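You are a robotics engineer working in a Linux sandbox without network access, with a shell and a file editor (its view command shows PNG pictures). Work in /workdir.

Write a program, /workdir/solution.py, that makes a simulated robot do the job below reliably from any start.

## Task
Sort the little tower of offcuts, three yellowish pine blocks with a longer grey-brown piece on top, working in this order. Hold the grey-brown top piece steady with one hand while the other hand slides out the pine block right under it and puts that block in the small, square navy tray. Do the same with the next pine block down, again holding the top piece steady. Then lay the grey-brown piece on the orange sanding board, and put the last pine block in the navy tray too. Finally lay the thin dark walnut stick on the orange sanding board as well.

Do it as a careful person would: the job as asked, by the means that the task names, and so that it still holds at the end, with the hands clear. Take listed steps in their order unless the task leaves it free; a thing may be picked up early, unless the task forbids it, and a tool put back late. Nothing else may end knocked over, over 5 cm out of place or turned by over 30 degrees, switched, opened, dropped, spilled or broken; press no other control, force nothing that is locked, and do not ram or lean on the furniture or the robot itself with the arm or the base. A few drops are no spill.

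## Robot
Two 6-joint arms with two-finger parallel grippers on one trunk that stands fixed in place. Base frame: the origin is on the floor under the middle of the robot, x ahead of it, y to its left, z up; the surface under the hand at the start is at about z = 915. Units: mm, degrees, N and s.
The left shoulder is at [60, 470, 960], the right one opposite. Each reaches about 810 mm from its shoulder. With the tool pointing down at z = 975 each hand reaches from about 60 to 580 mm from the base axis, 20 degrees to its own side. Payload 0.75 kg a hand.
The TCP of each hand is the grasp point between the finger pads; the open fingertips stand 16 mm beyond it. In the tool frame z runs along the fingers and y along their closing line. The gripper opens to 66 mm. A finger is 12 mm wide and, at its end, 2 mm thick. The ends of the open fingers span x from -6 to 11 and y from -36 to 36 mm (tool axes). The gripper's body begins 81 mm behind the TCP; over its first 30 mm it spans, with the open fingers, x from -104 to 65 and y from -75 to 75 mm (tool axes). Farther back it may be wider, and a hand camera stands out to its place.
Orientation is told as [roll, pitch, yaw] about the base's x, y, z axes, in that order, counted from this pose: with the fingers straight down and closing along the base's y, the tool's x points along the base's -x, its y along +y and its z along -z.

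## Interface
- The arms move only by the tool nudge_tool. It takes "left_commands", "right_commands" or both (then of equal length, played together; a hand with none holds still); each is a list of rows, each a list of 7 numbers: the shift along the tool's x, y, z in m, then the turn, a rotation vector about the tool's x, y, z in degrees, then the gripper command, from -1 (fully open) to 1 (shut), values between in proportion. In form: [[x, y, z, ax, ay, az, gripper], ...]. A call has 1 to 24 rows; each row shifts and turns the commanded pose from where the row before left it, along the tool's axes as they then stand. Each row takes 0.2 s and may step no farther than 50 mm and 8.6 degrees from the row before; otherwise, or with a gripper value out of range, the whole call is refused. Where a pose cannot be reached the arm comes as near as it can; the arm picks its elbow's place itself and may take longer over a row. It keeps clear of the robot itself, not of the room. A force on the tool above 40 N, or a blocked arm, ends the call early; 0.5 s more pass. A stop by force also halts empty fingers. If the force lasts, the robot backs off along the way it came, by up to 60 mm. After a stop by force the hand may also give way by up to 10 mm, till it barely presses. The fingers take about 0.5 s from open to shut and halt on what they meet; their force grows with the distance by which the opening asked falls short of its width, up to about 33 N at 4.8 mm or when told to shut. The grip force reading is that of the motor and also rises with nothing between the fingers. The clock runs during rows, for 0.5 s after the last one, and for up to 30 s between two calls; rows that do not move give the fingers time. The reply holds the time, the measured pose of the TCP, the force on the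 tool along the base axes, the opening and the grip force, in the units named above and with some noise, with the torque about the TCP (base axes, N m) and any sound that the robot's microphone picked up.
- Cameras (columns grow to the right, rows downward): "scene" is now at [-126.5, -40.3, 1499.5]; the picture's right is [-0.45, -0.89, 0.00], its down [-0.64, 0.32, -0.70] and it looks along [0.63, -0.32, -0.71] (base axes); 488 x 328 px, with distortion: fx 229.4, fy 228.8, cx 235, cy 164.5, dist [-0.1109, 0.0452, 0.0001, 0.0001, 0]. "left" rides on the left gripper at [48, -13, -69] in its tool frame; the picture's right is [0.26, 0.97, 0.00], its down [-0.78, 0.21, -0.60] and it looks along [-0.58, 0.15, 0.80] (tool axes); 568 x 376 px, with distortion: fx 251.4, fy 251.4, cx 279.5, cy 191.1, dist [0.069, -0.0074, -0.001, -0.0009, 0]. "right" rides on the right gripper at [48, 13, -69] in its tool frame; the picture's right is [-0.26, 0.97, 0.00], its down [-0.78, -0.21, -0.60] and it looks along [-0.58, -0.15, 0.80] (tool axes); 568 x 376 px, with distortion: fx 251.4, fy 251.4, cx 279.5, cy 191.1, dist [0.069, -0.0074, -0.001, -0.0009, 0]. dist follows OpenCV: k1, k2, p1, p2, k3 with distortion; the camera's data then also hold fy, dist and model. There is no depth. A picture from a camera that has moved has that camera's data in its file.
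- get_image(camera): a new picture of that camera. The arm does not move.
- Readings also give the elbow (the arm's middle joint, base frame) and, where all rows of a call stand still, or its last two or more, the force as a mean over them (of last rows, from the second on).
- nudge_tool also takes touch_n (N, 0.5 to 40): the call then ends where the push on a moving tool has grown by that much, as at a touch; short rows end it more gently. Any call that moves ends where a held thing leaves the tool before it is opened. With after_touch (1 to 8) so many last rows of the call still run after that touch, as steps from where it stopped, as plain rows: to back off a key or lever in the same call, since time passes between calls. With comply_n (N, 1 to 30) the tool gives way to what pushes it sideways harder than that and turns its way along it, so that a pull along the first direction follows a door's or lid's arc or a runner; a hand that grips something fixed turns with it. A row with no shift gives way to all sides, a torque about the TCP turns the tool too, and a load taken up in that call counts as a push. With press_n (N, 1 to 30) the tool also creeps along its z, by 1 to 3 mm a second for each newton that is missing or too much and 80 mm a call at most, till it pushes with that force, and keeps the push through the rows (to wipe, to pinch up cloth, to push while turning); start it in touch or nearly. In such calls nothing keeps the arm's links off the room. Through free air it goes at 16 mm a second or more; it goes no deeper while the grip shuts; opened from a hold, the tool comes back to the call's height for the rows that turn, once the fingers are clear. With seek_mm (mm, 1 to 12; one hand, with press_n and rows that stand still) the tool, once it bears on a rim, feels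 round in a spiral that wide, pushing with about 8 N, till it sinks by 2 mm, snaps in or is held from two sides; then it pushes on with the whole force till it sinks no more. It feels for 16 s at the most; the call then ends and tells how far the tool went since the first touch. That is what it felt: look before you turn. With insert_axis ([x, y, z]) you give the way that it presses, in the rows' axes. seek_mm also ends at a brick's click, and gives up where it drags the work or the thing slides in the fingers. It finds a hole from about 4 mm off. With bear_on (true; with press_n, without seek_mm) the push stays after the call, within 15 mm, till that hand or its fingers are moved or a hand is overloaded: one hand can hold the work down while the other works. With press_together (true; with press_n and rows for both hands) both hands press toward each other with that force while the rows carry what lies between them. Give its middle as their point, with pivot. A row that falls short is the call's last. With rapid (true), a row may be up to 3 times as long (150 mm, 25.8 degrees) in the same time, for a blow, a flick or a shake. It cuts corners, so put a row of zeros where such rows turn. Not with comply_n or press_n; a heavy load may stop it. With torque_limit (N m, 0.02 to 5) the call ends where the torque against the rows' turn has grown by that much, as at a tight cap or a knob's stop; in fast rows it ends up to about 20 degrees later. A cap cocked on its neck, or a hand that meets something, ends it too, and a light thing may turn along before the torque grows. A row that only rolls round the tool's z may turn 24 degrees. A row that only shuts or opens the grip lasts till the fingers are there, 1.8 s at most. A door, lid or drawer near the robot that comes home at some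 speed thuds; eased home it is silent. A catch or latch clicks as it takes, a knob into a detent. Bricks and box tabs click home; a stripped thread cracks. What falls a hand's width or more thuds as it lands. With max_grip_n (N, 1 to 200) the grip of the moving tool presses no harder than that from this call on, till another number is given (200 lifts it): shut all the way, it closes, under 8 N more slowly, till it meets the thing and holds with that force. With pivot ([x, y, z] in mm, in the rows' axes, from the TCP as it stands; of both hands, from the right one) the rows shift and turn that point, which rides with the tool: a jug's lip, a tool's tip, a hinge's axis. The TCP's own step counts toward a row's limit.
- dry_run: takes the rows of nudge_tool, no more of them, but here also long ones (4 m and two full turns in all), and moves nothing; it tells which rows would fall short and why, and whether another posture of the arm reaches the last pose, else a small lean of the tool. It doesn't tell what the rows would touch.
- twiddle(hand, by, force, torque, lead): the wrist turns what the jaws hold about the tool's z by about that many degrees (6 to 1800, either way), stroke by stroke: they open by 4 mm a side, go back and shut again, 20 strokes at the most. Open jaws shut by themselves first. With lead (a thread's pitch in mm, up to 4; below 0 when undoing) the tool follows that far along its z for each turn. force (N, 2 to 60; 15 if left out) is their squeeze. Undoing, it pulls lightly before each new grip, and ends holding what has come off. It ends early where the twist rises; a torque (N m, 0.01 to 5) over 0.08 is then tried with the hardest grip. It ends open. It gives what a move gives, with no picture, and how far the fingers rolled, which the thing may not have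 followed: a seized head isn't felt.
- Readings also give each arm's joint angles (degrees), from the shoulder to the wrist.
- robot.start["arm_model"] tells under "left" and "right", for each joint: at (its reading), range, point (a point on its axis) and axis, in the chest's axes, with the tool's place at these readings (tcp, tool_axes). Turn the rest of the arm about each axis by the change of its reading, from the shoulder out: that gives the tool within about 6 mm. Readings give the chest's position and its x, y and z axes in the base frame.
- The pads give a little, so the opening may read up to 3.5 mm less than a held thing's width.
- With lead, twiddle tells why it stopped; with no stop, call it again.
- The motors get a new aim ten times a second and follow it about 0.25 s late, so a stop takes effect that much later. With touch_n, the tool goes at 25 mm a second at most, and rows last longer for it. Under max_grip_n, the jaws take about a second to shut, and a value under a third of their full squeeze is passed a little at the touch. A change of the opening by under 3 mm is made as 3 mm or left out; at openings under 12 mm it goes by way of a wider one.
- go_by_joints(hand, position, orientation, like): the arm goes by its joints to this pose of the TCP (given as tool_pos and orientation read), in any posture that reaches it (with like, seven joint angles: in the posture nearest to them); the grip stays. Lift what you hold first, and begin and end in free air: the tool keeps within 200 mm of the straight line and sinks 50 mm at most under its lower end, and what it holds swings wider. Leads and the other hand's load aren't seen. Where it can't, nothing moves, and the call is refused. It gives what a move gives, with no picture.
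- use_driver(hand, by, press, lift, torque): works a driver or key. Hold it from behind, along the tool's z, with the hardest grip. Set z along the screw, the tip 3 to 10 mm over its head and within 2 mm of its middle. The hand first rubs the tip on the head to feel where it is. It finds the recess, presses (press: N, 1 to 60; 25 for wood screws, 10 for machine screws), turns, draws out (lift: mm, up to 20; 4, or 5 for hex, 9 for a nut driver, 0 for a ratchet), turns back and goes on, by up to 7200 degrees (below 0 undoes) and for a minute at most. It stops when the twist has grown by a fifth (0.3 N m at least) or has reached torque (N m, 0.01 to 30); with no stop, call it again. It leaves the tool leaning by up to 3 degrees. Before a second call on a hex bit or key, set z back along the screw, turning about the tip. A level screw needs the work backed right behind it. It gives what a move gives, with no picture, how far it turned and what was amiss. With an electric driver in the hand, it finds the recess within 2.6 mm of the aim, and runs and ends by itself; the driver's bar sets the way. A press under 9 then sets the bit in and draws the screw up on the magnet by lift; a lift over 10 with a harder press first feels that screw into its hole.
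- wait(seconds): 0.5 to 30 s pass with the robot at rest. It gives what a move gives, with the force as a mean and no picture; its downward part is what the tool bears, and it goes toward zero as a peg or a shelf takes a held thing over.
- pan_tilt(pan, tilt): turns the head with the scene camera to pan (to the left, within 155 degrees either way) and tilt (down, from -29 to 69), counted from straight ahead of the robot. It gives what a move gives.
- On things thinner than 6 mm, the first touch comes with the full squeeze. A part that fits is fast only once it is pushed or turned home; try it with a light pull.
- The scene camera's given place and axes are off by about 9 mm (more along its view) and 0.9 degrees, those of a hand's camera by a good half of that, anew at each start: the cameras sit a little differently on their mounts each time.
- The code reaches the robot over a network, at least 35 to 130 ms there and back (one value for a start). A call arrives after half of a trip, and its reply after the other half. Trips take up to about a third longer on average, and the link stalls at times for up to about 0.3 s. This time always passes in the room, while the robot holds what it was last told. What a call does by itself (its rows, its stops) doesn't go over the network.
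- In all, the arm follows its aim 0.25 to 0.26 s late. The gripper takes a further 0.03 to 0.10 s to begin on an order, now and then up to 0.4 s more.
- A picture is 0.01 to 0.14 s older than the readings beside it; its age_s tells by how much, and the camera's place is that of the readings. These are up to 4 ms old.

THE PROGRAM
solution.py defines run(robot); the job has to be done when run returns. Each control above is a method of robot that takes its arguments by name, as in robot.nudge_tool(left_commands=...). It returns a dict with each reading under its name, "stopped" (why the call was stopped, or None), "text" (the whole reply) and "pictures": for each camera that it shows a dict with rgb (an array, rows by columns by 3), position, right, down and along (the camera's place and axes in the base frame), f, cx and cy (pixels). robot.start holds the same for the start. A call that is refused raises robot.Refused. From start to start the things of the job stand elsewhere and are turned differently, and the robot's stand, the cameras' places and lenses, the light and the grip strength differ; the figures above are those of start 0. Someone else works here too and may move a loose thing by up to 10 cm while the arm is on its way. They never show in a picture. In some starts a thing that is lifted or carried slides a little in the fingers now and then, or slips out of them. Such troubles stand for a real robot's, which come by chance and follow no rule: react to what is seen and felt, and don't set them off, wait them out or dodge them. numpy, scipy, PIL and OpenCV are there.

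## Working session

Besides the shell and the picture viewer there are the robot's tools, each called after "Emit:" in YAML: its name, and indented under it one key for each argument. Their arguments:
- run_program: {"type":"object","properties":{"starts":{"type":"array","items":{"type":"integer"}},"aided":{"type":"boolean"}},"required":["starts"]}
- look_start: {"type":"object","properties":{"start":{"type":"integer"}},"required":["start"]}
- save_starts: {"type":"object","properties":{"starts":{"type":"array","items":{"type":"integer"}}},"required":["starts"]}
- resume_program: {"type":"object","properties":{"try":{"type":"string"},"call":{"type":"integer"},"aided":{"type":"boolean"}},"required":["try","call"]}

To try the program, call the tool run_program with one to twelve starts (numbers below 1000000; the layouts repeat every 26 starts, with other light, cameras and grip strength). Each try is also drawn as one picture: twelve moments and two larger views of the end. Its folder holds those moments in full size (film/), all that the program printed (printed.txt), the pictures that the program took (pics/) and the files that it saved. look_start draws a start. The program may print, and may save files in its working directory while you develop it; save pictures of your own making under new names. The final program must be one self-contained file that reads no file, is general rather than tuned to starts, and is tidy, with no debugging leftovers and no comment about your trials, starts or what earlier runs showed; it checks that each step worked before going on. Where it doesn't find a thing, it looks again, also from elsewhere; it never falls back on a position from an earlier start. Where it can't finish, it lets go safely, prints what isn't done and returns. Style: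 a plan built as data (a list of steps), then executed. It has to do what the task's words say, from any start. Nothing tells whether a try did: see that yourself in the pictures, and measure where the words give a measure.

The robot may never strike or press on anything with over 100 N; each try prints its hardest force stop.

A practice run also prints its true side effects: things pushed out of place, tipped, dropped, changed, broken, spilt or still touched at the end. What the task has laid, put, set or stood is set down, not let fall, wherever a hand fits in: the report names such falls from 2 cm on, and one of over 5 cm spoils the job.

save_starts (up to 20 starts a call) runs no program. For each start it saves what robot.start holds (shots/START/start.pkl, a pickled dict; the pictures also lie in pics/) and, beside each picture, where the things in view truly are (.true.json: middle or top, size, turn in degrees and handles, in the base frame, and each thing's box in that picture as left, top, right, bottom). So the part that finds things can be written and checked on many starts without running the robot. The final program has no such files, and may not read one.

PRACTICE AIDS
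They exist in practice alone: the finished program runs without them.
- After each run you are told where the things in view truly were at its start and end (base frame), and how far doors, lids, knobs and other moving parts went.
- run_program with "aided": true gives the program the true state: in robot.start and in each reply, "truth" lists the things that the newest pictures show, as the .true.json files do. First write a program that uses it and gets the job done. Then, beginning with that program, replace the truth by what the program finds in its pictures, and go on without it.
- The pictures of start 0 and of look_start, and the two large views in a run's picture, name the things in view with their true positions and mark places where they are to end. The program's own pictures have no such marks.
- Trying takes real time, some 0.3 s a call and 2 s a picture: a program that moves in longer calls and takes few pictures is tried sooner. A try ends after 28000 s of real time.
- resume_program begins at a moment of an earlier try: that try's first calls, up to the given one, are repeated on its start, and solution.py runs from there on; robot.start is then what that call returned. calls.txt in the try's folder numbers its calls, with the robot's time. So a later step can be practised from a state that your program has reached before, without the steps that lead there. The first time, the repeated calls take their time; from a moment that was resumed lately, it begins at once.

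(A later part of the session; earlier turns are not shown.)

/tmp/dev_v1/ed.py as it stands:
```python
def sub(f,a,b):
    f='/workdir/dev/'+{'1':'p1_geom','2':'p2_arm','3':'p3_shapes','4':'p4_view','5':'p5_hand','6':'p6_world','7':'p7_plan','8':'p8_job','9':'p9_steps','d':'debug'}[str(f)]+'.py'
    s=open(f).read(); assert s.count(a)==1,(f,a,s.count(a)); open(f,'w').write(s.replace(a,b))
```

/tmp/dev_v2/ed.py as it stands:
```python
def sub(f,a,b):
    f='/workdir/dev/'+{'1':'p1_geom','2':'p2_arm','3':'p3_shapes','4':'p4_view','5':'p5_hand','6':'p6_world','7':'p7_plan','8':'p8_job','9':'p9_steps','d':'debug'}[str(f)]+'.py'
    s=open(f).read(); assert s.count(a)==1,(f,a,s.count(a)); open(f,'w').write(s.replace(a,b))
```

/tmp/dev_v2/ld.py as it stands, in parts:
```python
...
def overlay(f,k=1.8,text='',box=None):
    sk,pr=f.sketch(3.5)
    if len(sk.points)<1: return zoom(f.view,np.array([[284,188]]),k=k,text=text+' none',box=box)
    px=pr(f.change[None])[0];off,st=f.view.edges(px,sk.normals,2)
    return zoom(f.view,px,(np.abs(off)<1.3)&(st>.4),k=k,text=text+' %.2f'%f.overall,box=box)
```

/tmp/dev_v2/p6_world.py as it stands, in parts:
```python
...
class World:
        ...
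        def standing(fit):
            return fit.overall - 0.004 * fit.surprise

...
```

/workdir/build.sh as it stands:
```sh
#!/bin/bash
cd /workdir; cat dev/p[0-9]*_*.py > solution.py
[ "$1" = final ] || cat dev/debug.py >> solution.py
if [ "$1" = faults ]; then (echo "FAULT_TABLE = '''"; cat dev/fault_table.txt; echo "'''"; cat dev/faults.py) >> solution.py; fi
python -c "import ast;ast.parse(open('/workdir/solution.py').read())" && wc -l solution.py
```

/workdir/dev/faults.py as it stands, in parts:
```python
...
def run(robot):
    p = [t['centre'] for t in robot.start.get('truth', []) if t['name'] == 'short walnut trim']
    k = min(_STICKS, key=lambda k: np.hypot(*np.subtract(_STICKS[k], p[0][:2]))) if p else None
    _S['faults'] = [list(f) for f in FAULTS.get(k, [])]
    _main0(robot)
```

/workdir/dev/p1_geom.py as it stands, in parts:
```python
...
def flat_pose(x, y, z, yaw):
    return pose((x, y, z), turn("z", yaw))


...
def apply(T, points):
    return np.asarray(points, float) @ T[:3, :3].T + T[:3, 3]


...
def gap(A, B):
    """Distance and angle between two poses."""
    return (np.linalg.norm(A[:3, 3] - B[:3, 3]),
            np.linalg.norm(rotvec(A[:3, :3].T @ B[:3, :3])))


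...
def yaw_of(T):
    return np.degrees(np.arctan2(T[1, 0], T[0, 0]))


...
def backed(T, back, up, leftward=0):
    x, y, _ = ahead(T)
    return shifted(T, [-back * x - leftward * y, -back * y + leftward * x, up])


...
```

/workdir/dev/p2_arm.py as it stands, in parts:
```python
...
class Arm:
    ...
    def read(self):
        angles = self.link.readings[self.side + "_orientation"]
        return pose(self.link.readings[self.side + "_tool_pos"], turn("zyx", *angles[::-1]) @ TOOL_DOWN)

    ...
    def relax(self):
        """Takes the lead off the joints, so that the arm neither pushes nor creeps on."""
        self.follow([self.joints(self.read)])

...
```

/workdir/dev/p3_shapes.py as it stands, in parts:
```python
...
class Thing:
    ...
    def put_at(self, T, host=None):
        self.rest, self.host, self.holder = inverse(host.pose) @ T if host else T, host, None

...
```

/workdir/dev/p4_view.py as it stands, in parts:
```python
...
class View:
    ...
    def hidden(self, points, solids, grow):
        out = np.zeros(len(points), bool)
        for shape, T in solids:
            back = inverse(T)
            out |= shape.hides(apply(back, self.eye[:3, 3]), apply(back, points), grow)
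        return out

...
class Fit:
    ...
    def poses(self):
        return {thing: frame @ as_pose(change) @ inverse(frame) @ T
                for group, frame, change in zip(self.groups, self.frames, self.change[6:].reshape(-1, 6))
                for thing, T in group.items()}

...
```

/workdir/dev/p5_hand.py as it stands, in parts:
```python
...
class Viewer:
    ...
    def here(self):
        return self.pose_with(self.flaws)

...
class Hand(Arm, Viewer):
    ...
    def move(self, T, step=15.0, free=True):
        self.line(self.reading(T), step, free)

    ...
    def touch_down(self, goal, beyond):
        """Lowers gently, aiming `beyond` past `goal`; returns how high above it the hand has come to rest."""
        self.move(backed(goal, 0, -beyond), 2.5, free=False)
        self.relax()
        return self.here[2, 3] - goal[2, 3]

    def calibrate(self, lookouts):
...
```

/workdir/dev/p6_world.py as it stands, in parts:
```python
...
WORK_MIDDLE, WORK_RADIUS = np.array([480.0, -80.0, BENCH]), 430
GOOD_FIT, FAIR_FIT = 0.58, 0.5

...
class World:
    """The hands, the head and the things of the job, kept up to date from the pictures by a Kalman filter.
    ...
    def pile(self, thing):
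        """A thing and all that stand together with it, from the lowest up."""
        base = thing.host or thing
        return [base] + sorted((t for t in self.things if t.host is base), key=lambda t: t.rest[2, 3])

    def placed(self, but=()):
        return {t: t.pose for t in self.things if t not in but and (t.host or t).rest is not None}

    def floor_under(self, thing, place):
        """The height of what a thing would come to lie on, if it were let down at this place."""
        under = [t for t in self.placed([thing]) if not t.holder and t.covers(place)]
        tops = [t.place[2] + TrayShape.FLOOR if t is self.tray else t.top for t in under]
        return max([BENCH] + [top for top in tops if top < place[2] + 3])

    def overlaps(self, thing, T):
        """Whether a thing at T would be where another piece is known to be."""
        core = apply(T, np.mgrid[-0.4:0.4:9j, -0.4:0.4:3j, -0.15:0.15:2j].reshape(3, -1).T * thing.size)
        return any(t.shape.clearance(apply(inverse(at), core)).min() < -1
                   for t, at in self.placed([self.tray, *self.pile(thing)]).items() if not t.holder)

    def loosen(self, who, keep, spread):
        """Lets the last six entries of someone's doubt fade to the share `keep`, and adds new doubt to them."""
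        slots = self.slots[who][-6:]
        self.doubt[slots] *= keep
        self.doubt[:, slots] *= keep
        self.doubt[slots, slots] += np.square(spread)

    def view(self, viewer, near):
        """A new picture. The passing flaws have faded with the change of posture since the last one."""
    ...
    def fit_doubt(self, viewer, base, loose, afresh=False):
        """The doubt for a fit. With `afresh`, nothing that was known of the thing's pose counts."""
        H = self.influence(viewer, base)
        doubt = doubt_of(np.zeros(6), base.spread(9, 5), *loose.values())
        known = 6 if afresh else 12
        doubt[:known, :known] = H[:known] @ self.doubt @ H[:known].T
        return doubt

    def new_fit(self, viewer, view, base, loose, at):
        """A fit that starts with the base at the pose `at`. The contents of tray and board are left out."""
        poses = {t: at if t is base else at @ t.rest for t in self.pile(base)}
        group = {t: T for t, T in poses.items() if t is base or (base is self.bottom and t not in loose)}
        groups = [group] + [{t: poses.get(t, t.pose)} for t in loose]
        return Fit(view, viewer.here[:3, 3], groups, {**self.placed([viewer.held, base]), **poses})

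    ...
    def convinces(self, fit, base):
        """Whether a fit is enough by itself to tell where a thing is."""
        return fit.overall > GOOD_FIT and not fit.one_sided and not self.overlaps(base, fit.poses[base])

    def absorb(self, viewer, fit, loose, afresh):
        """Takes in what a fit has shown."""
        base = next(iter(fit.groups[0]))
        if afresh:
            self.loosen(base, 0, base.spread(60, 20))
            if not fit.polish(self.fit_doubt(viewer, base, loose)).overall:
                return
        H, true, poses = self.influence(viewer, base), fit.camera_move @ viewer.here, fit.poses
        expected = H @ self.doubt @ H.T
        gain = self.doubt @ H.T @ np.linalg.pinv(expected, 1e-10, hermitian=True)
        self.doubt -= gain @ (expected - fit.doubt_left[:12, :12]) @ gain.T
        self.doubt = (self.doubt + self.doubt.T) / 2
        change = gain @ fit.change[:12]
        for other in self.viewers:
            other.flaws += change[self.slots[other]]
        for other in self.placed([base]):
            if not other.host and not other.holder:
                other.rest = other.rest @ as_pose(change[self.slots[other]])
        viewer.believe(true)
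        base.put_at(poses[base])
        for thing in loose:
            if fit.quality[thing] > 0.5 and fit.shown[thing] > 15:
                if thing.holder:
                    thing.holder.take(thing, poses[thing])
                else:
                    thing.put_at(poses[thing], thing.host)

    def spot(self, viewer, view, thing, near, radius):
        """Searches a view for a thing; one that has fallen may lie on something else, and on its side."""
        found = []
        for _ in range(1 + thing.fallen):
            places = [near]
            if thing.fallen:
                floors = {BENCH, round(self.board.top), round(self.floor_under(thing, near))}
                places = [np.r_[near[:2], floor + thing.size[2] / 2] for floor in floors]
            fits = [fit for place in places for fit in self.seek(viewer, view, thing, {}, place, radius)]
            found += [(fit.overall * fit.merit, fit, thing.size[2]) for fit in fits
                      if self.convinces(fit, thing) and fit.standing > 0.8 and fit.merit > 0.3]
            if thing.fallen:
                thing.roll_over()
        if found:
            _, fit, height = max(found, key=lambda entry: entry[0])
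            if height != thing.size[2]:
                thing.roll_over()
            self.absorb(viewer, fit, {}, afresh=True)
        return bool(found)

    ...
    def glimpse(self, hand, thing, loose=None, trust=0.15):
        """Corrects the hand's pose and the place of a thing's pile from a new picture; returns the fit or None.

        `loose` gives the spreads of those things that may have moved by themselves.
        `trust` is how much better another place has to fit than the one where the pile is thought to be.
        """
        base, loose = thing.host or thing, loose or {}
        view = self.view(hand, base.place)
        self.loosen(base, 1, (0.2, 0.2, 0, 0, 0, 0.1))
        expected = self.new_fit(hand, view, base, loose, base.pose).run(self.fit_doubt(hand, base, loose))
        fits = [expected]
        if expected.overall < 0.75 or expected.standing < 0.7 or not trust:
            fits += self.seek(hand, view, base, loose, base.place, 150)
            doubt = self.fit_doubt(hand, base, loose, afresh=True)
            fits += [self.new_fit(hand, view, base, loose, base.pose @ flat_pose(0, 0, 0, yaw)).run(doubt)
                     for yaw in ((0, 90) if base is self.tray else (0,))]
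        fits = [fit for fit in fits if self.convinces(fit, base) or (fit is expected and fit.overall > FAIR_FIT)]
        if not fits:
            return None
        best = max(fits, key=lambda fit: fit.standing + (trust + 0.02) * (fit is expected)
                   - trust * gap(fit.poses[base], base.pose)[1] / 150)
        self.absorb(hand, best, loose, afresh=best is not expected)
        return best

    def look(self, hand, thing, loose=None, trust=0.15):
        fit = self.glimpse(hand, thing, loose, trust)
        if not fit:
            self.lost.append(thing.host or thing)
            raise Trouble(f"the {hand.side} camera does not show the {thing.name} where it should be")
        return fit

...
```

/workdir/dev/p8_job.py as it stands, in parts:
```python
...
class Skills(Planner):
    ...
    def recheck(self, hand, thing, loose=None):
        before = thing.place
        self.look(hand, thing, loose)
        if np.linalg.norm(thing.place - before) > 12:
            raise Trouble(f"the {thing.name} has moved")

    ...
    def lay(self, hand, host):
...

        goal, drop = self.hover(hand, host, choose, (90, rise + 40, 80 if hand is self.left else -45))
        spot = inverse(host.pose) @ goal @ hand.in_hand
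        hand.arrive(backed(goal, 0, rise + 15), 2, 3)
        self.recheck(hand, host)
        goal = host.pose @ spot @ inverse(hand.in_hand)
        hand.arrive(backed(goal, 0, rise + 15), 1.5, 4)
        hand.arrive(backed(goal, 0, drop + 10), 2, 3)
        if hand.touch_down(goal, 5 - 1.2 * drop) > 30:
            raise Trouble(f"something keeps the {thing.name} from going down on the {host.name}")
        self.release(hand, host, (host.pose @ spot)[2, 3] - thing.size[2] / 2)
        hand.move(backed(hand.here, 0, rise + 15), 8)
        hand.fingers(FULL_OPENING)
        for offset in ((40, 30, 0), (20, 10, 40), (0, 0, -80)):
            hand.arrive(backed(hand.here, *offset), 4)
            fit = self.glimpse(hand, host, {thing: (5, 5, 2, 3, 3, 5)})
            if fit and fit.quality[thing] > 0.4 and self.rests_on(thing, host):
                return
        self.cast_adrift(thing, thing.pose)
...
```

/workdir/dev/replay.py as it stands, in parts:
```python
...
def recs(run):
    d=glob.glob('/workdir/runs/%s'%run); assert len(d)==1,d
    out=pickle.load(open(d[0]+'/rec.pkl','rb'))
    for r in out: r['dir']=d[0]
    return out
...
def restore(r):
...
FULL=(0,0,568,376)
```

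```bash
cd /workdir; cp -r dev /tmp/dev_backup_ctx7; cat > /tmp/e1.py <<'EOF'
exec(open('/workdir/dev/ed.py').read())
sub(6,'''    def floor_under(self, thing, place):''','''    def pile_at(self, base, at):
        """The poses of a pile's things, with its base at the pose `at`.

        The tray is so nearly square that a quarter turn only means that its sides have been mistaken.
        """
        mistaken = base is self.tray and base.rest is not None
        back = flat_pose(0, 0, 0, 90 * round((yaw_of(base.pose) - yaw_of(at)) / 90) if mistaken else 0)
        return {t: at if t is base else at @ back @ t.rest for t in self.pile(base)}

    def floor_under(self, thing, place):''')
sub(6,'''        poses = {t: at if t is base else at @ t.rest for t in self.pile(base)}
''','''        poses = self.pile_at(base, at)
''')
sub(6,'''        base.put_at(poses[base])
''','''        for thing, T in self.pile_at(base, poses[base]).items():
            thing.put_at(T, thing.host)
''')
sub(6,'''        if not fits:
            return None
        best = max(fits, key=lambda fit: fit.standing + (trust + 0.02) * (fit is expected)
                   - trust * gap(fit.poses[base], base.pose)[1] / 150)
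        self.absorb(hand, best, loose, afresh=best is not expected)
        return best
''','''        best = max(fits, default=None, key=lambda fit: fit.standing + (trust + 0.02) * (fit is expected)
                   - trust * gap(fit.poses[base], base.pose)[1] / 150)
        if not best or best.overall < FINE_FIT:
            bolder = self.rethink(hand, view, base, loose, max(fit.standing for fit in [expected, *fits]) + 0.12)
            best, expected = bolder or best, bolder or expected
        if best:
            self.absorb(hand, best, loose, afresh=best is not expected)
        return best

    def rethink(self, hand, view, base, loose, standing):
        """Tries whether the hand's flaws have been misjudged; if so, returns a fit that beats the given standing."""
        doubt, slots = self.doubt.copy(), self.slots[hand]
        self.doubt[slots, slots] += np.square(0.7 * hand.SPREAD)
        fit = self.new_fit(hand, view, base, loose, base.pose).run(self.fit_doubt(hand, base, loose))
        if fit.standing > standing and sum(fit.shown.values()) >= 60 and self.convinces(fit, base):
            return fit
        self.doubt = doubt
''')
sub(6,'GOOD_FIT, FAIR_FIT = 0.58, 0.5','FINE_FIT, GOOD_FIT, FAIR_FIT = 0.86, 0.58, 0.5')
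sub(6,'''    def loosen(self, who''','''    def mistakes(self, view, thing, T):
        """Whether a thing at T would only stand in front of another known piece that looks like it."""
        behind = 3 * apply(T, CORE * thing.size) - 2 * view.eye[:3, 3]
        return any(view.hidden(behind, [(t.shape, at)], 1).mean() > 0.8
                   for t, at in self.placed(self.pile(thing)).items() if t.colour == thing.colour)

    def loosen(self, who''')
sub(6,'''        core = apply(T, np.mgrid[-0.4:0.4:9j, -0.4:0.4:3j, -0.15:0.15:2j].reshape(3, -1).T * thing.size)
''','''        core = apply(T, CORE * thing.size)
''')
sub(6,'''FAIR_FIT = 0.86, 0.58, 0.5
''','''FAIR_FIT = 0.86, 0.58, 0.5
CORE = np.mgrid[-0.4:0.4:9j, -0.4:0.4:3j, -0.15:0.15:2j].reshape(3, -1).T
''')
sub(6,'''                      if self.convinces(fit, thing) and fit.standing > 0.8 and fit.merit > 0.3]''',
'''                      if self.convinces(fit, thing) and fit.standing > 0.8 and fit.merit > 0.3
                      and not self.mistakes(view, thing, fit.poses[thing])]''')
sub(8,'''        before = thing.place
        self.look(hand, thing, loose)
        if np.linalg.norm(thing.place - before) > 12:
''','''        before = thing.pose
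        self.look(hand, thing, loose)
        if max(gap(thing.pose, before)) > 12:
''')
sub(8,'''        if hand.touch_down(goal, 5 - 1.2 * drop) > 30:
''','''        hand.touch_down(goal, 5 - 1.2 * drop)
        if gap(hand.here, goal)[0] > 30:
''')
sub(5,'''        """Lowers gently, aiming `beyond` past `goal`; returns how high above it the hand has come to rest."""
        self.move(backed(goal, 0, -beyond), 2.5, free=False)
        self.relax()
        return self.here[2, 3] - goal[2, 3]
''','''        """Lowers gently, aiming `beyond` past `goal`."""
        self.move(backed(goal, 0, -beyond), 2.5, free=False)
        self.relax()
''')
EOF
python /tmp/e1.py; ./build.sh; cat dev/ld.py; cat dev/sheet.py
```

```text
2042 solution.py
import sys,pickle,glob,os
sys.path.insert(0,'/workdir/dev')
from sheet import *
for f in sorted(glob.glob('/workdir/dev/p[0-9]*_*.py')): exec(compile(open(f).read(),f,'exec'))
np.set_printoptions(precision=1,suppress=True,linewidth=200)
def zoom(view,pts,good=None,k=3,box=None,text='',gamma=0.7):
    im=(255*(view.rgb/255.)**gamma).astype('uint8')
    if box is None:
        c=(pts.min(0)+pts.max(0))/2;box=(int(np.clip(c[0]-100,0,view.size[0]-200)),int(np.clip(c[1]-75,0,view.size[1]-150)),200,150)
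    x0,y0,w,h=box
    im=cv2.resize(im[y0:y0+h,x0:x0+w],None,fx=k,fy=k,interpolation=cv2.INTER_CUBIC)
    for i,p in enumerate(pts):
        c=(0,255,0) if good is None or good[i]>0.4 else (255,0,0)
        cv2.circle(im,(int((p[0]-x0+.5)*k),int((p[1]-y0+.5)*k)),1,c,-1)
    return lab(im,text)

def things_of(truth):
    out=[]
    for t in truth:
        c={'grey offcut':'grey','pine offcut':'pine','orange sanding board':'orange','short walnut trim':'walnut','small navy tray':'navy'}.get(t['name'])
        if c and 'size' in t:
            th=Thing(t['name'],c,t['size'] if c!='navy' else (130,120,55),shape=TrayShape() if c=='navy' else None); p=np.array(t.get('centre',t.get('top')),float); p[2]=np.mean(t.get('foot_top_z',(915,970))); th.rest=flat_pose(*p,t['yaw']); out.append(th)
    return out
def overlay(f,k=1.8,text='',box=None):
    sk,pr=f.sketch(3.5)
    if len(sk.points)<1: return zoom(f.view,np.array([[284,188]]),k=k,text=text+' none',box=box)
    px=pr(f.change[None])[0];off,st=f.view.edges(px,sk.normals,2)
    return zoom(f.view,px,(np.abs(off)<1.3)&(st>.4),k=k,text=text+' %.2f'%f.overall,box=box)
import pickle,cv2,numpy as np,sys
def sheet(ims,cols,path,k=1.0):
    h=max(i.shape[0] for i in ims);w=max(i.shape[1] for i in ims)
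    ims=[np.pad(i,((0,h-i.shape[0]),(0,w-i.shape[1]),(0,0))) for i in ims]
    while len(ims)%cols: ims.append(ims[0]*0)
    out=np.vstack([np.hstack(ims[i:i+cols]) for i in range(0,len(ims),cols)])
    cv2.imwrite(path,cv2.resize(out,None,fx=k,fy=k,interpolation=cv2.INTER_AREA if k<1 else cv2.INTER_CUBIC))
def lab(im,t):
    im=np.ascontiguousarray(im[:,:,::-1]).copy();cv2.putText(im,t,(4,16),0,0.55,(0,255,0),1);return im
```

```bash
cd /workdir; cat > /tmp/sh2.py <<'EOF'
exec(open('/workdir/dev/replay.py').read())
out=[]
old=World.rethink
def new(self,hand,view,base,loose,standing):
    f=old(self,hand,view,base,loose,standing)
    if f: hit.append((f,standing-0.12))
    return f
World.rethink=new
for d in sorted(glob.glob('/workdir/runs/01[69]_*'))[int(sys.argv[1])::2]:
    run=os.path.basename(d); Q={}
    for l in open(d+'/log.txt'):
        if '  look ' in l: Q[int(l[1:].split()[0])]=float(l.split(' q')[1].split()[0])
    for r in recs(run):
        if 'near' in r or Q.get(r['call'],0)>0.86: continue
        j,h,t,loose=restore(r); hit=[]; b=h.here; tp=t.pose
        f=j.glimpse(h,t,loose)
        if hit:
            print(run,r['call'],t.name,h.side,'was q%.2f s%.2f now q%.2f s%.2f n%d'%(Q[r['call']],hit[0][1],f.overall,f.standing,sum(f.shown.values())),'hand %.1f %.1f'%gap(b,h.here),'thing %.1f %.1f'%gap(tp,t.pose),flush=True)
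            cv2.imwrite('/tmp/rt_%s_%03d.png'%(run,r['call']),overlay(f,1.3,'%s %d'%(run,r['call']),FULL))
EOF
rm -f /tmp/rt_*; export OMP_NUM_THREADS=1; time (python /tmp/sh2.py 0 > /tmp/o0 2>&1 & python /tmp/sh2.py 1 > /tmp/o1 2>&1; wait); cat /tmp/o0 /tmp/o1
```

```text
019_start262 101 navy tray left was q0.85 s0.85 now q0.90 s1.05 n80 hand 9.3 0.9 thing 0.9 0.1
019_start274 22 grey-brown piece right was q0.78 s0.95 now q0.91 s1.08 n98 hand 17.8 5.0 thing 5.6 0.4
019_start274 37 grey-brown piece right was q0.64 s0.80 now q0.83 s0.96 n189 hand 2.8 1.4 thing 0.4 0.0
019_start274 40 grey-brown piece right was q0.53 s0.63 now q0.78 s0.86 n247 hand 1.0 1.4 thing 0.3 0.0
019_start274 64 top pine block left was q0.79 s0.93 now q0.91 s1.07 n90 hand 10.9 0.7 thing 1.9 0.4
real	2m5.120s
user	3m53.444s
sys	0m8.279s
```

Emit:
run_program:
  starts: [262,274]

```text
start 262: the program ran to its end; ended at 557 s after 312 calls; force stops 0; side effects: none; picture: runs/020_start262/film.png
truly, at the start (base frame, mm): grey offcut middle [420.0, 0.0, 966.0], turned -90.0 degrees; pine offcut middle [420.0, 0.0, 951.0], turned -90.0 degrees; small navy tray top [579.0, 60.0, 918.0], turned 1.0 degrees; pine offcut middle [420.0, 0.0, 934.0], turned -90.0 degrees; orange sanding board middle [670.0, -190.0, 924.0], turned -20.0 degrees; pine offcut middle [420.0, 0.0, 921.0], turned -90.0 degrees; short walnut trim middle [453.0, -205.0, 920.0], turned -78.0 degrees; drill chuck middle [472.0, 592.0, 1100.0], turned to 0.0 degrees (shut 0.0, open 360.0); router switch middle [347.0, 732.0, 1023.0], slid to 0.0 (shut 0.0, open 12.0); trim router middle [400.0, 726.0, 1071.0], turned -78.0 degrees; thin side template middle [460.0, 342.0, 919.0], turned -94.0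 degrees; cordless drill middle [551.0, 634.0, 1048.0], turned 28.0 degrees; pack two release button middle [513.0, 614.0, 948.0], slid to -0.0 (shut 0.0, open 4.0); battery pack middle [400.0, 726.0, 940.0], turned -78.0 degrees; battery pack middle [560.0, 639.0, 940.0], turned 28.0 degrees; brad nailer middle [709.0, 540.0, 1072.0], turned 115.0 degrees
truly, at the end (base frame, mm): grey offcut middle [662.0, -180.0, 939.0], turned -141.0 degrees; pine offcut middle [581.0, 58.0, 928.0], turned -37.0 degrees; small navy tray top [579.0, 60.0, 918.0], turned 1.0 degrees; pine offcut middle [581.0, 56.0, 944.0], turned -57.0 degrees; orange sanding board middle [670.0, -190.0, 924.0], turned -20.0 degrees; pine offcut middle [581.0, 57.0, 958.0], turned -32.0 degrees; short walnut trim middle [688.0, -231.0, 938.0], turned 39.0 degrees; thin side template middle [460.0, 342.0, 919.0], turned -94.0 degrees; pack two release button middle [513.0, 614.0, 948.0], slid to -0.0 (shut 0.0, open 4.0); cordless drill middle [551.0, 634.0, 1048.0], turned 28.0 degrees
truly, parts that move: drill chuck turns from 0 (shut) to 360 (open) degrees: 0 at the start, 0 to 0 on the way, 0 at the end; router switch slides from 0 (shut) to 12 (open) mm: 0 at the start, 0 to 0 on the way, 0 at the end; pack two release button slides from 0 (shut) to 4 (open) mm: -0 at the start, -0 to -0 on the way, -0 at the end; nailer safety nose slides from 0 (shut) to 6 (open) mm: -0 at the start, -0 to -0 on the way, -0 at the end; drill trigger slides from 0 (shut) to 8 (open) mm: -0 at the start, -0 to -0 on the way, -0 at the end; pack three release button slides from 0 (shut) to 4 (open) mm: -0 at the start, -0 to -0 on the way, -0 at the end; nailer trigger slides from 0 (shut) to 7 (open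) mm: -0 at the start, -0 to -0 on the way, -0 at the end
The job is done.

start 274: the program ran to its end; ended at 502 s after 304 calls; force stops 0; side effects: none; picture: runs/020_start274/film.png
truly, at the start (base frame, mm): grey offcut middle [370.0, -50.0, 966.0], turned -90.0 degrees; pine offcut middle [370.0, -50.0, 951.0], turned -90.0 degrees; small navy tray top [546.0, 22.0, 918.0], turned 99.0 degrees; pine offcut middle [370.0, -50.0, 934.0], turned -90.0 degrees; orange sanding board middle [514.0, -188.0, 924.0], turned 5.0 degrees; pine offcut middle [370.0, -50.0, 921.0], turned -90.0 degrees; short walnut trim middle [317.0, -309.0, 920.0], turned -165.0 degrees; drill chuck middle [422.0, 542.0, 1100.0], turned to 0.0 degrees (shut 0.0, open 360.0); drill trigger middle [483.0, 574.0, 1055.0], slid to -0.0 (shut 0.0, open 8.0); trim router middle [350.0, 676.0, 1071.0], turned -78.0 degrees; router switch middle [297.0, 682.0, 1023.0], slid to 0.0 (shut 0.0, open 12.0); cordless drill middle [501.0, 584.0, 1048.0], turned 28.0 degrees; pack two release button middle [463.0, 564.0, 948.0], slid to -0.0 (shut 0.0, open 4.0); battery pack middle [350.0, 676.0, 940.0], turned -78.0 degrees; thin side template middle [410.0, 292.0, 919.0], turned -94.0 degrees; battery pack middle [510.0, 589.0, 940.0], turned 28.0 degrees
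truly, at the end (base frame, mm): grey offcut middle [485.0, -190.0, 939.0], turned -88.0 degrees; pine offcut middle [550.0, 18.0, 928.0], turned -79.0 degrees; pine offcut middle [554.0, 22.0, 944.0], turned -42.0 degrees; orange sanding board middle [514.0, -188.0, 924.0], turned 5.0 degrees; pine offcut middle [556.0, 22.0, 958.0], turned -42.0 degrees; short walnut trim middle [553.0, -212.0, 938.0], turned -103.0 degrees; drill chuck middle [422.0, 542.0, 1100.0], turned to 0.0 degrees (shut 0.0, open 360.0); drill trigger middle [483.0, 574.0, 1055.0], slid to -0.0 (shut 0.0, open 8.0); thin side template middle [410.0, 292.0, 919.0], turned -94.0 degrees; cordless drill middle [501.0, 584.0, 1048.0], turned 28.0 degrees; pack two release button middle [463.0, 564.0, 948.0], slid to -0.0 (shut 0.0, open 4.0); battery pack middle [350.0, 676.0, 940.0], turned -78.0 degrees; battery pack middle [510.0, 589.0, 940.0], turned 28.0 degrees; brad nailer middle [659.0, 490.0, 1072.0], turned 115.0 degrees; nailer trigger middle [660.0, 488.0, 1081.0], slid to -0.0 (shut 0.0, open 7.0)
truly, parts that move: drill chuck turns from 0 (shut) to 360 (open) degrees: 0 at the start, 0 to 0 on the way, 0 at the end; drill trigger slides from 0 (shut) to 8 (open) mm: -0 at the start, -0 to -0 on the way, -0 at the end; router switch slides from 0 (shut) to 12 (open) mm: 0 at the start, 0 to 0 on the way, 0 at the end; pack two release button slides from 0 (shut) to 4 (open) mm: -0 at the start, -0 to -0 on the way, -0 at the end; nailer safety nose slides from 0 (shut) to 6 (open) mm: -0 at the start, -0 to -0 on the way, -0 at the end; pack three release button slides from 0 (shut) to 4 (open) mm: -0 at the start, -0 to -0 on the way, -0 at the end; nailer trigger slides from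 0 (shut) to 7 (open) mm: -0 at the start, -0 to -0 on the way, -0 at the end
The job is done.
```

```bash
cd /workdir; ls runs | tail -4; for s in 262 274; do echo == $s; grep -E 'TROUBLE|STOP|FAILED|END' runs/020_start$s/log.txt; grep '  look ' runs/020_start$s/log.txt | sed 's/.* q\([0-9.]*\) .*/\1/' | sort -n | head -6 | tr '\n' ' '; echo; done; git -C /workdir status 2>/dev/null | head -1; grep -n "def rethink\|def mistakes\|def pile_at" dev/p6_world.py
```

```text
019_start276
019_start277
020_start262
020_start274
== 262
[312 557s] END pics 57
0.81 0.83 0.83 0.84 0.85 0.86 
== 274
[304 502s] END pics 55
0.72 0.75 0.79 0.80 0.80 0.81 
52:    def pile_at(self, base, at):
73:    def mistakes(self, view, thing, T):
223:    def rethink(self, hand, view, base, loose, standing):
```

View /workdir/runs/020_start262/film.png

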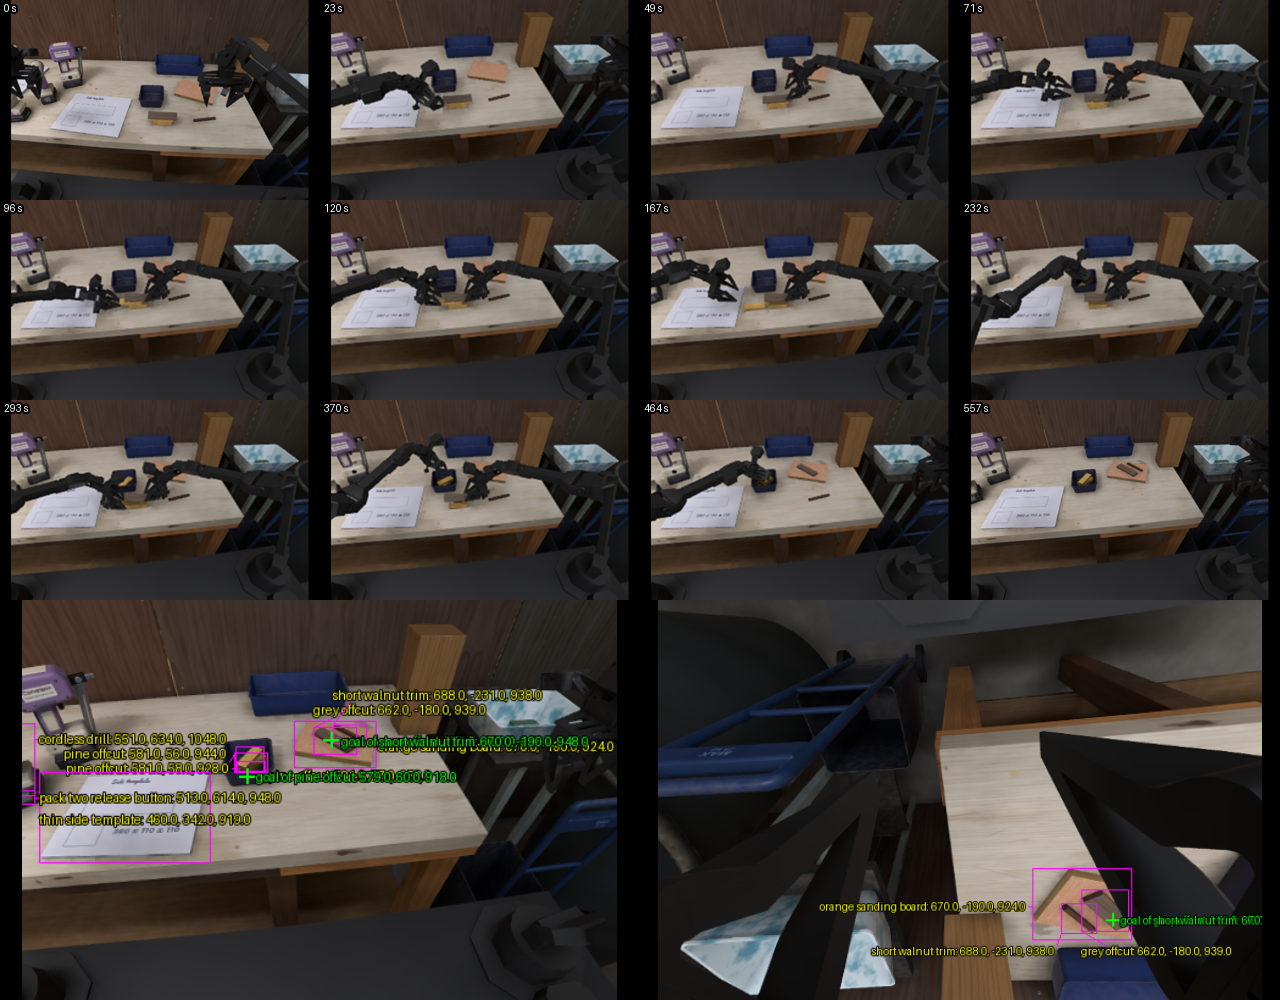

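```bash
cd /workdir; ./build.sh faults
```

```text
2092 solution.py
```

Emit:
run_program:
  starts: [17,3,10,4]
  aided: true

```text
start 17: the program ran to its end; ended at 1358 s after 753 calls; force stops 2, the hardest at 40 N; side effects: pine offcut was let fall 5 cm into its place; picture: runs/021_start17/film.png
truly, at the start (base frame, mm): grey offcut middle [420.0, 100.0, 966.0], turned -90.0 degrees; pine offcut middle [420.0, 100.0, 951.0], turned -90.0 degrees; pine offcut middle [420.0, 100.0, 934.0], turned -90.0 degrees; orange sanding board middle [655.0, -100.0, 924.0], turned 74.0 degrees; pine offcut middle [420.0, 100.0, 921.0], turned -90.0 degrees; short walnut trim middle [426.0, -15.0, 920.0], turned 20.0 degrees; small navy tray middle [599.0, 170.0, 942.0], turned 90.0 degrees; thin side template middle [460.0, 442.0, 919.0], turned -94.0 degrees
truly, at the end (base frame, mm): grey offcut middle [636.0, -91.0, 939.0], turned -164.0 degrees; pine offcut middle [632.0, 142.0, 928.0], turned -43.0 degrees; pine offcut middle [647.0, 170.0, 939.0], turned -8.0 degrees; orange sanding board middle [655.0, -100.0, 924.0], turned 74.0 degrees; pine offcut middle [642.0, 206.0, 934.0], turned -6.0 degrees; short walnut trim middle [426.0, -15.0, 920.0], turned 20.0 degrees; thin side template middle [460.0, 442.0, 919.0], turned -94.0 degrees
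truly, parts that move: drill chuck turns from 0 (shut) to 360 (open) degrees: 0 at the start, 0 to 0 on the way, 0 at the end; nailer safety nose slides from 0 (shut) to 6 (open) mm: -0 at the start, -0 to -0 on the way, -0 at the end; pack three release button slides from 0 (shut) to 4 (open) mm: -0 at the start, -0 to -0 on the way, -0 at the end; pack two release button slides from 0 (shut) to 4 (open) mm: -0 at the start, -0 to -0 on the way, -0 at the end; nailer trigger slides from 0 (shut) to 7 (open) mm: -0 at the start, -0 to -0 on the way, -0 at the end; drill trigger slides from 0 (shut) to 8 (open) mm: -0 at the start, -0 to -0 on the way, -0 at the end
Setback: the bottom pine block has slipped from the left hand.
Setback: the left hand does not get to the bottom pine block.
Setback: the left hand does not get to the bottom pine block.
Setback: the left hand does not get to the bottom pine block.
Setback: the left camera does not show the bottom pine block where it should be.
Setback: the left camera does not show the bottom pine block where it should be.
Setback: the left camera does not show the bottom pine block where it should be.
Setback: the left hand has closed to 14.5 mm, not on the bottom pine block.
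Setback: the left camera does not show the bottom pine block where it should be.
Setback: the left camera does not show the bottom pine block where it should be.
Setback: the left camera does not show the bottom pine block where it should be.
The bottom pine block has not turned up elsewhere.
Setback: the left camera does not show the bottom pine block where it should be.
The bottom pine block has not turned up elsewhere.
Setback: the left camera does not show the bottom pine block where it should be.
The bottom pine block has not turned up elsewhere.
Setback: the left camera does not show the bottom pine block where it should be.
The bottom pine block has not turned up elsewhere.
Setback: the left camera does not show the bottom pine block where it should be.
Not done: put the bottom pine block in the tray; lay the walnut stick on the board

start 3: the program ran to its end; ended at 691 s after 344 calls; force stops 0; side effects: none; picture: runs/021_start3/film.png
truly, at the start (base frame, mm): grey offcut middle [420.0, 0.0, 966.0], turned -90.0 degrees; pine offcut middle [420.0, 0.0, 951.0], turned -90.0 degrees; pine offcut middle [420.0, 0.0, 934.0], turned -90.0 degrees; orange sanding board middle [651.0, -159.0, 924.0], turned 38.0 degrees; pine offcut middle [420.0, 0.0, 921.0], turned -90.0 degrees; short walnut trim middle [459.0, -321.0, 920.0], turned -44.0 degrees; drill chuck middle [472.0, 592.0, 1100.0], turned to 0.0 degrees (shut 0.0, open 360.0); router switch middle [347.0, 732.0, 1023.0], slid to 0.0 (shut 0.0, open 12.0); trim router middle [400.0, 726.0, 1071.0], turned -78.0 degrees; thin side template middle [460.0, 342.0, 919.0], turned -94.0 degrees; cordless drill middle [551.0, 634.0, 1048.0], turned 28.0 degrees; pack two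 release button middle [513.0, 614.0, 948.0], slid to -0.0 (shut 0.0, open 4.0); battery pack middle [400.0, 726.0, 940.0], turned -78.0 degrees; battery pack middle [560.0, 639.0, 940.0], turned 28.0 degrees; brad nailer middle [709.0, 540.0, 1072.0], turned 115.0 degrees; nailer trigger middle [710.0, 538.0, 1081.0], slid to -0.0 (shut 0.0, open 7.0)
truly, at the end (base frame, mm): grey offcut middle [652.0, -158.0, 939.0], turned 177.0 degrees; pine offcut middle [674.0, 85.0, 928.0], turned -32.0 degrees; pine offcut middle [672.0, 87.0, 944.0], turned -25.0 degrees; orange sanding board middle [651.0, -159.0, 924.0], turned 38.0 degrees; pine offcut middle [667.0, 88.0, 958.0], turned -32.0 degrees; short walnut trim middle [679.0, -210.0, 938.0], turned 13.0 degrees; thin side template middle [460.0, 342.0, 919.0], turned -94.0 degrees; drill trigger middle [533.0, 624.0, 1055.0], slid to -0.0 (shut 0.0, open 8.0); pack two release button middle [513.0, 614.0, 948.0], slid to -0.0 (shut 0.0, open 4.0); cordless drill middle [551.0, 634.0, 1048.0], turned 28.0 degrees
truly, parts that move: drill chuck turns from 0 (shut) to 360 (open) degrees: 0 at the start, 0 to 0 on the way, 0 at the end; router switch slides from 0 (shut) to 12 (open) mm: 0 at the start, 0 to 0 on the way, 0 at the end; pack two release button slides from 0 (shut) to 4 (open) mm: -0 at the start, -0 to -0 on the way, -0 at the end; nailer trigger slides from 0 (shut) to 7 (open) mm: -0 at the start, -0 to -0 on the way, -0 at the end; drill trigger slides from 0 (shut) to 8 (open) mm: -0 at the start, -0 to -0 on the way, -0 at the end; nailer safety nose slides from 0 (shut) to 6 (open) mm: -0 at the start, -0 to -0 on the way, -0 at the end; pack three release button slides from 0 (shut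) to 4 (open) mm: -0 at the start, -0 to -0 on the way, -0 at the end
Setback: no grip takes the middle pine block to the navy tray.
Setback: the grey-brown piece has slipped from the right hand.
The job is done.

start 10: the program ran to its end; ended at 580 s after 358 calls; force stops 0; side effects: none; picture: runs/021_start10/film.png
truly, at the start (base frame, mm): grey offcut middle [370.0, -50.0, 966.0], turned -90.0 degrees; pine offcut middle [370.0, -50.0, 951.0], turned -90.0 degrees; small navy tray top [519.0, 25.0, 918.0], turned 102.0 degrees; pine offcut middle [370.0, -50.0, 934.0], turned -90.0 degrees; orange sanding board middle [509.0, -239.0, 924.0], turned -127.0 degrees; pine offcut middle [370.0, -50.0, 921.0], turned -90.0 degrees; short walnut trim middle [293.0, -373.0, 920.0], turned 152.0 degrees; drill chuck middle [422.0, 542.0, 1100.0], turned to 0.0 degrees (shut 0.0, open 360.0); trim router middle [350.0, 676.0, 1071.0], turned -78.0 degrees; router switch middle [297.0, 682.0, 1023.0], slid to 0.0 (shut 0.0, open 12.0); cordless drill middle [501.0, 584.0, 1048.0], turned 28.0 degrees; pack two release button middle [463.0, 564.0, 948.0], slid to -0.0 (shut 0.0, open 4.0); battery pack middle [350.0, 676.0, 940.0], turned -78.0 degrees; thin side template middle [410.0, 292.0, 919.0], turned -94.0 degrees; battery pack middle [510.0, 589.0, 940.0], turned 28.0 degrees; brad nailer middle [659.0, 490.0, 1072.0], turned 115.0 degrees
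truly, at the end (base frame, mm): grey offcut middle [526.0, -215.0, 939.0], turned 147.0 degrees; pine offcut middle [524.0, 25.0, 928.0], turned -80.0 degrees; small navy tray top [524.0, 26.0, 918.0], turned 102.0 degrees; pine offcut middle [529.0, 28.0, 944.0], turned -43.0 degrees; orange sanding board middle [509.0, -239.0, 924.0], turned -127.0 degrees; pine offcut middle [529.0, 28.0, 958.0], turned -43.0 degrees; short walnut trim middle [487.0, -272.0, 938.0], turned 147.0 degrees; thin side template middle [410.0, 292.0, 919.0], turned -94.0 degrees; cordless drill middle [501.0, 584.0, 1048.0], turned 28.0 degrees; pack two release button middle [463.0, 564.0, 948.0], slid to -0.0 (shut 0.0, open 4.0); battery pack middle [510.0, 589.0, 940.0], turned 28.0 degrees
truly, parts that move: drill chuck turns from 0 (shut) to 360 (open) degrees: 0 at the start, 0 to 0 on the way, 0 at the end; router switch slides from 0 (shut) to 12 (open) mm: 0 at the start, 0 to 0 on the way, 0 at the end; pack two release button slides from 0 (shut) to 4 (open) mm: -0 at the start, -0 to -0 on the way, -0 at the end; nailer safety nose slides from 0 (shut) to 6 (open) mm: -0 at the start, -0 to -0 on the way, -0 at the end; pack three release button slides from 0 (shut) to 4 (open) mm: -0 at the start, -0 to -0 on the way, -0 at the end; drill trigger slides from 0 (shut) to 8 (open) mm: -0 at the start, -0 to -0 on the way, -0 at the end; nailer trigger slides from 0 (shut) to 7 (open) mm: -0 at the start, -0 to -0 on the way, -0 at the end
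Setback: the middle pine block has slipped from the left hand.
Setback: the grey-brown piece has slipped from the right hand.
The job is done.

start 4: the program ran to its end; ended at 579 s after 348 calls; force stops 0; side effects: none; picture: runs/021_start4/film.png
truly, at the start (base frame, mm): grey offcut middle [370.0, -50.0, 966.0], turned -90.0 degrees; pine offcut middle [370.0, -50.0, 951.0], turned -90.0 degrees; small navy tray top [494.0, 33.0, 918.0], turned 89.0 degrees; pine offcut middle [370.0, -50.0, 934.0], turned -90.0 degrees; orange sanding board middle [538.0, -190.0, 924.0], turned -27.0 degrees; pine offcut middle [370.0, -50.0, 921.0], turned -90.0 degrees; short walnut trim middle [338.0, -289.0, 920.0], turned -140.0 degrees; drill chuck middle [422.0, 542.0, 1100.0], turned to 0.0 degrees (shut 0.0, open 360.0); trim router middle [350.0, 676.0, 1071.0], turned -78.0 degrees; router switch middle [297.0, 682.0, 1023.0], slid to 0.0 (shut 0.0, open 12.0); cordless drill middle [501.0, 584.0, 1048.0], turned 28.0 degrees; pack two release button middle [463.0, 564.0, 948.0], slid to -0.0 (shut 0.0, open 4.0); battery pack middle [350.0, 676.0, 940.0], turned -78.0 degrees; thin side template middle [410.0, 292.0, 919.0], turned -94.0 degrees; battery pack middle [510.0, 589.0, 940.0], turned 28.0 degrees; brad nailer middle [659.0, 490.0, 1072.0], turned 115.0 degrees
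truly, at the end (base frame, mm): grey offcut middle [515.0, -178.0, 939.0], turned -121.0 degrees; pine offcut middle [515.0, 31.0, 928.0], turned -44.0 degrees; small navy tray top [515.0, 31.0, 918.0], turned 90.0 degrees; pine offcut middle [515.0, 31.0, 944.0], turned -44.0 degrees; orange sanding board middle [538.0, -190.0, 924.0], turned -27.0 degrees; pine offcut middle [515.0, 31.0, 958.0], turned -44.0 degrees; short walnut trim middle [576.0, -209.0, 938.0], turned -121.0 degrees; drill chuck middle [422.0, 542.0, 1100.0], turned to 0.0 degrees (shut 0.0, open 360.0); drill trigger middle [483.0, 574.0, 1055.0], slid to -0.0 (shut 0.0, open 8.0); trim router middle [350.0, 676.0, 1071.0], turned -78.0 degrees; thin side template middle [410.0, 292.0, 919.0], turned -94.0 degrees; cordless drill middle [501.0, 584.0, 1048.0], turned 28.0 degrees; pack two release button middle [463.0, 564.0, 948.0], slid to -0.0 (shut 0.0, open 4.0); battery pack middle [350.0, 676.0, 940.0], turned -78.0 degrees; battery pack middle [510.0, 589.0, 940.0], turned 28.0 degrees; brad nailer middle [659.0, 490.0, 1072.0], turned 115.0 degrees
truly, parts that move: drill chuck turns from 0 (shut) to 360 (open) degrees: 0 at the start, 0 to 0 on the way, 0 at the end; router switch slides from 0 (shut) to 12 (open) mm: 0 at the start, 0 to 0 on the way, 0 at the end; pack two release button slides from 0 (shut) to 4 (open) mm: -0 at the start, -0 to -0 on the way, -0 at the end; drill trigger slides from 0 (shut) to 8 (open) mm: -0 at the start, -0 to -0 on the way, -0 at the end; nailer safety nose slides from 0 (shut) to 6 (open) mm: -0 at the start, -0 to -0 on the way, -0 at the end; pack three release button slides from 0 (shut) to 4 (open) mm: -0 at the start, -0 to -0 on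 the way, -0 at the end; nailer trigger slides from 0 (shut) to 7 (open) mm: -0 at the start, -0 to -0 on the way, -0 at the end
Setback: the middle pine block has slipped from the left hand.
Setback: the right camera does not show the sanding board where it should be.
The job is done.
```

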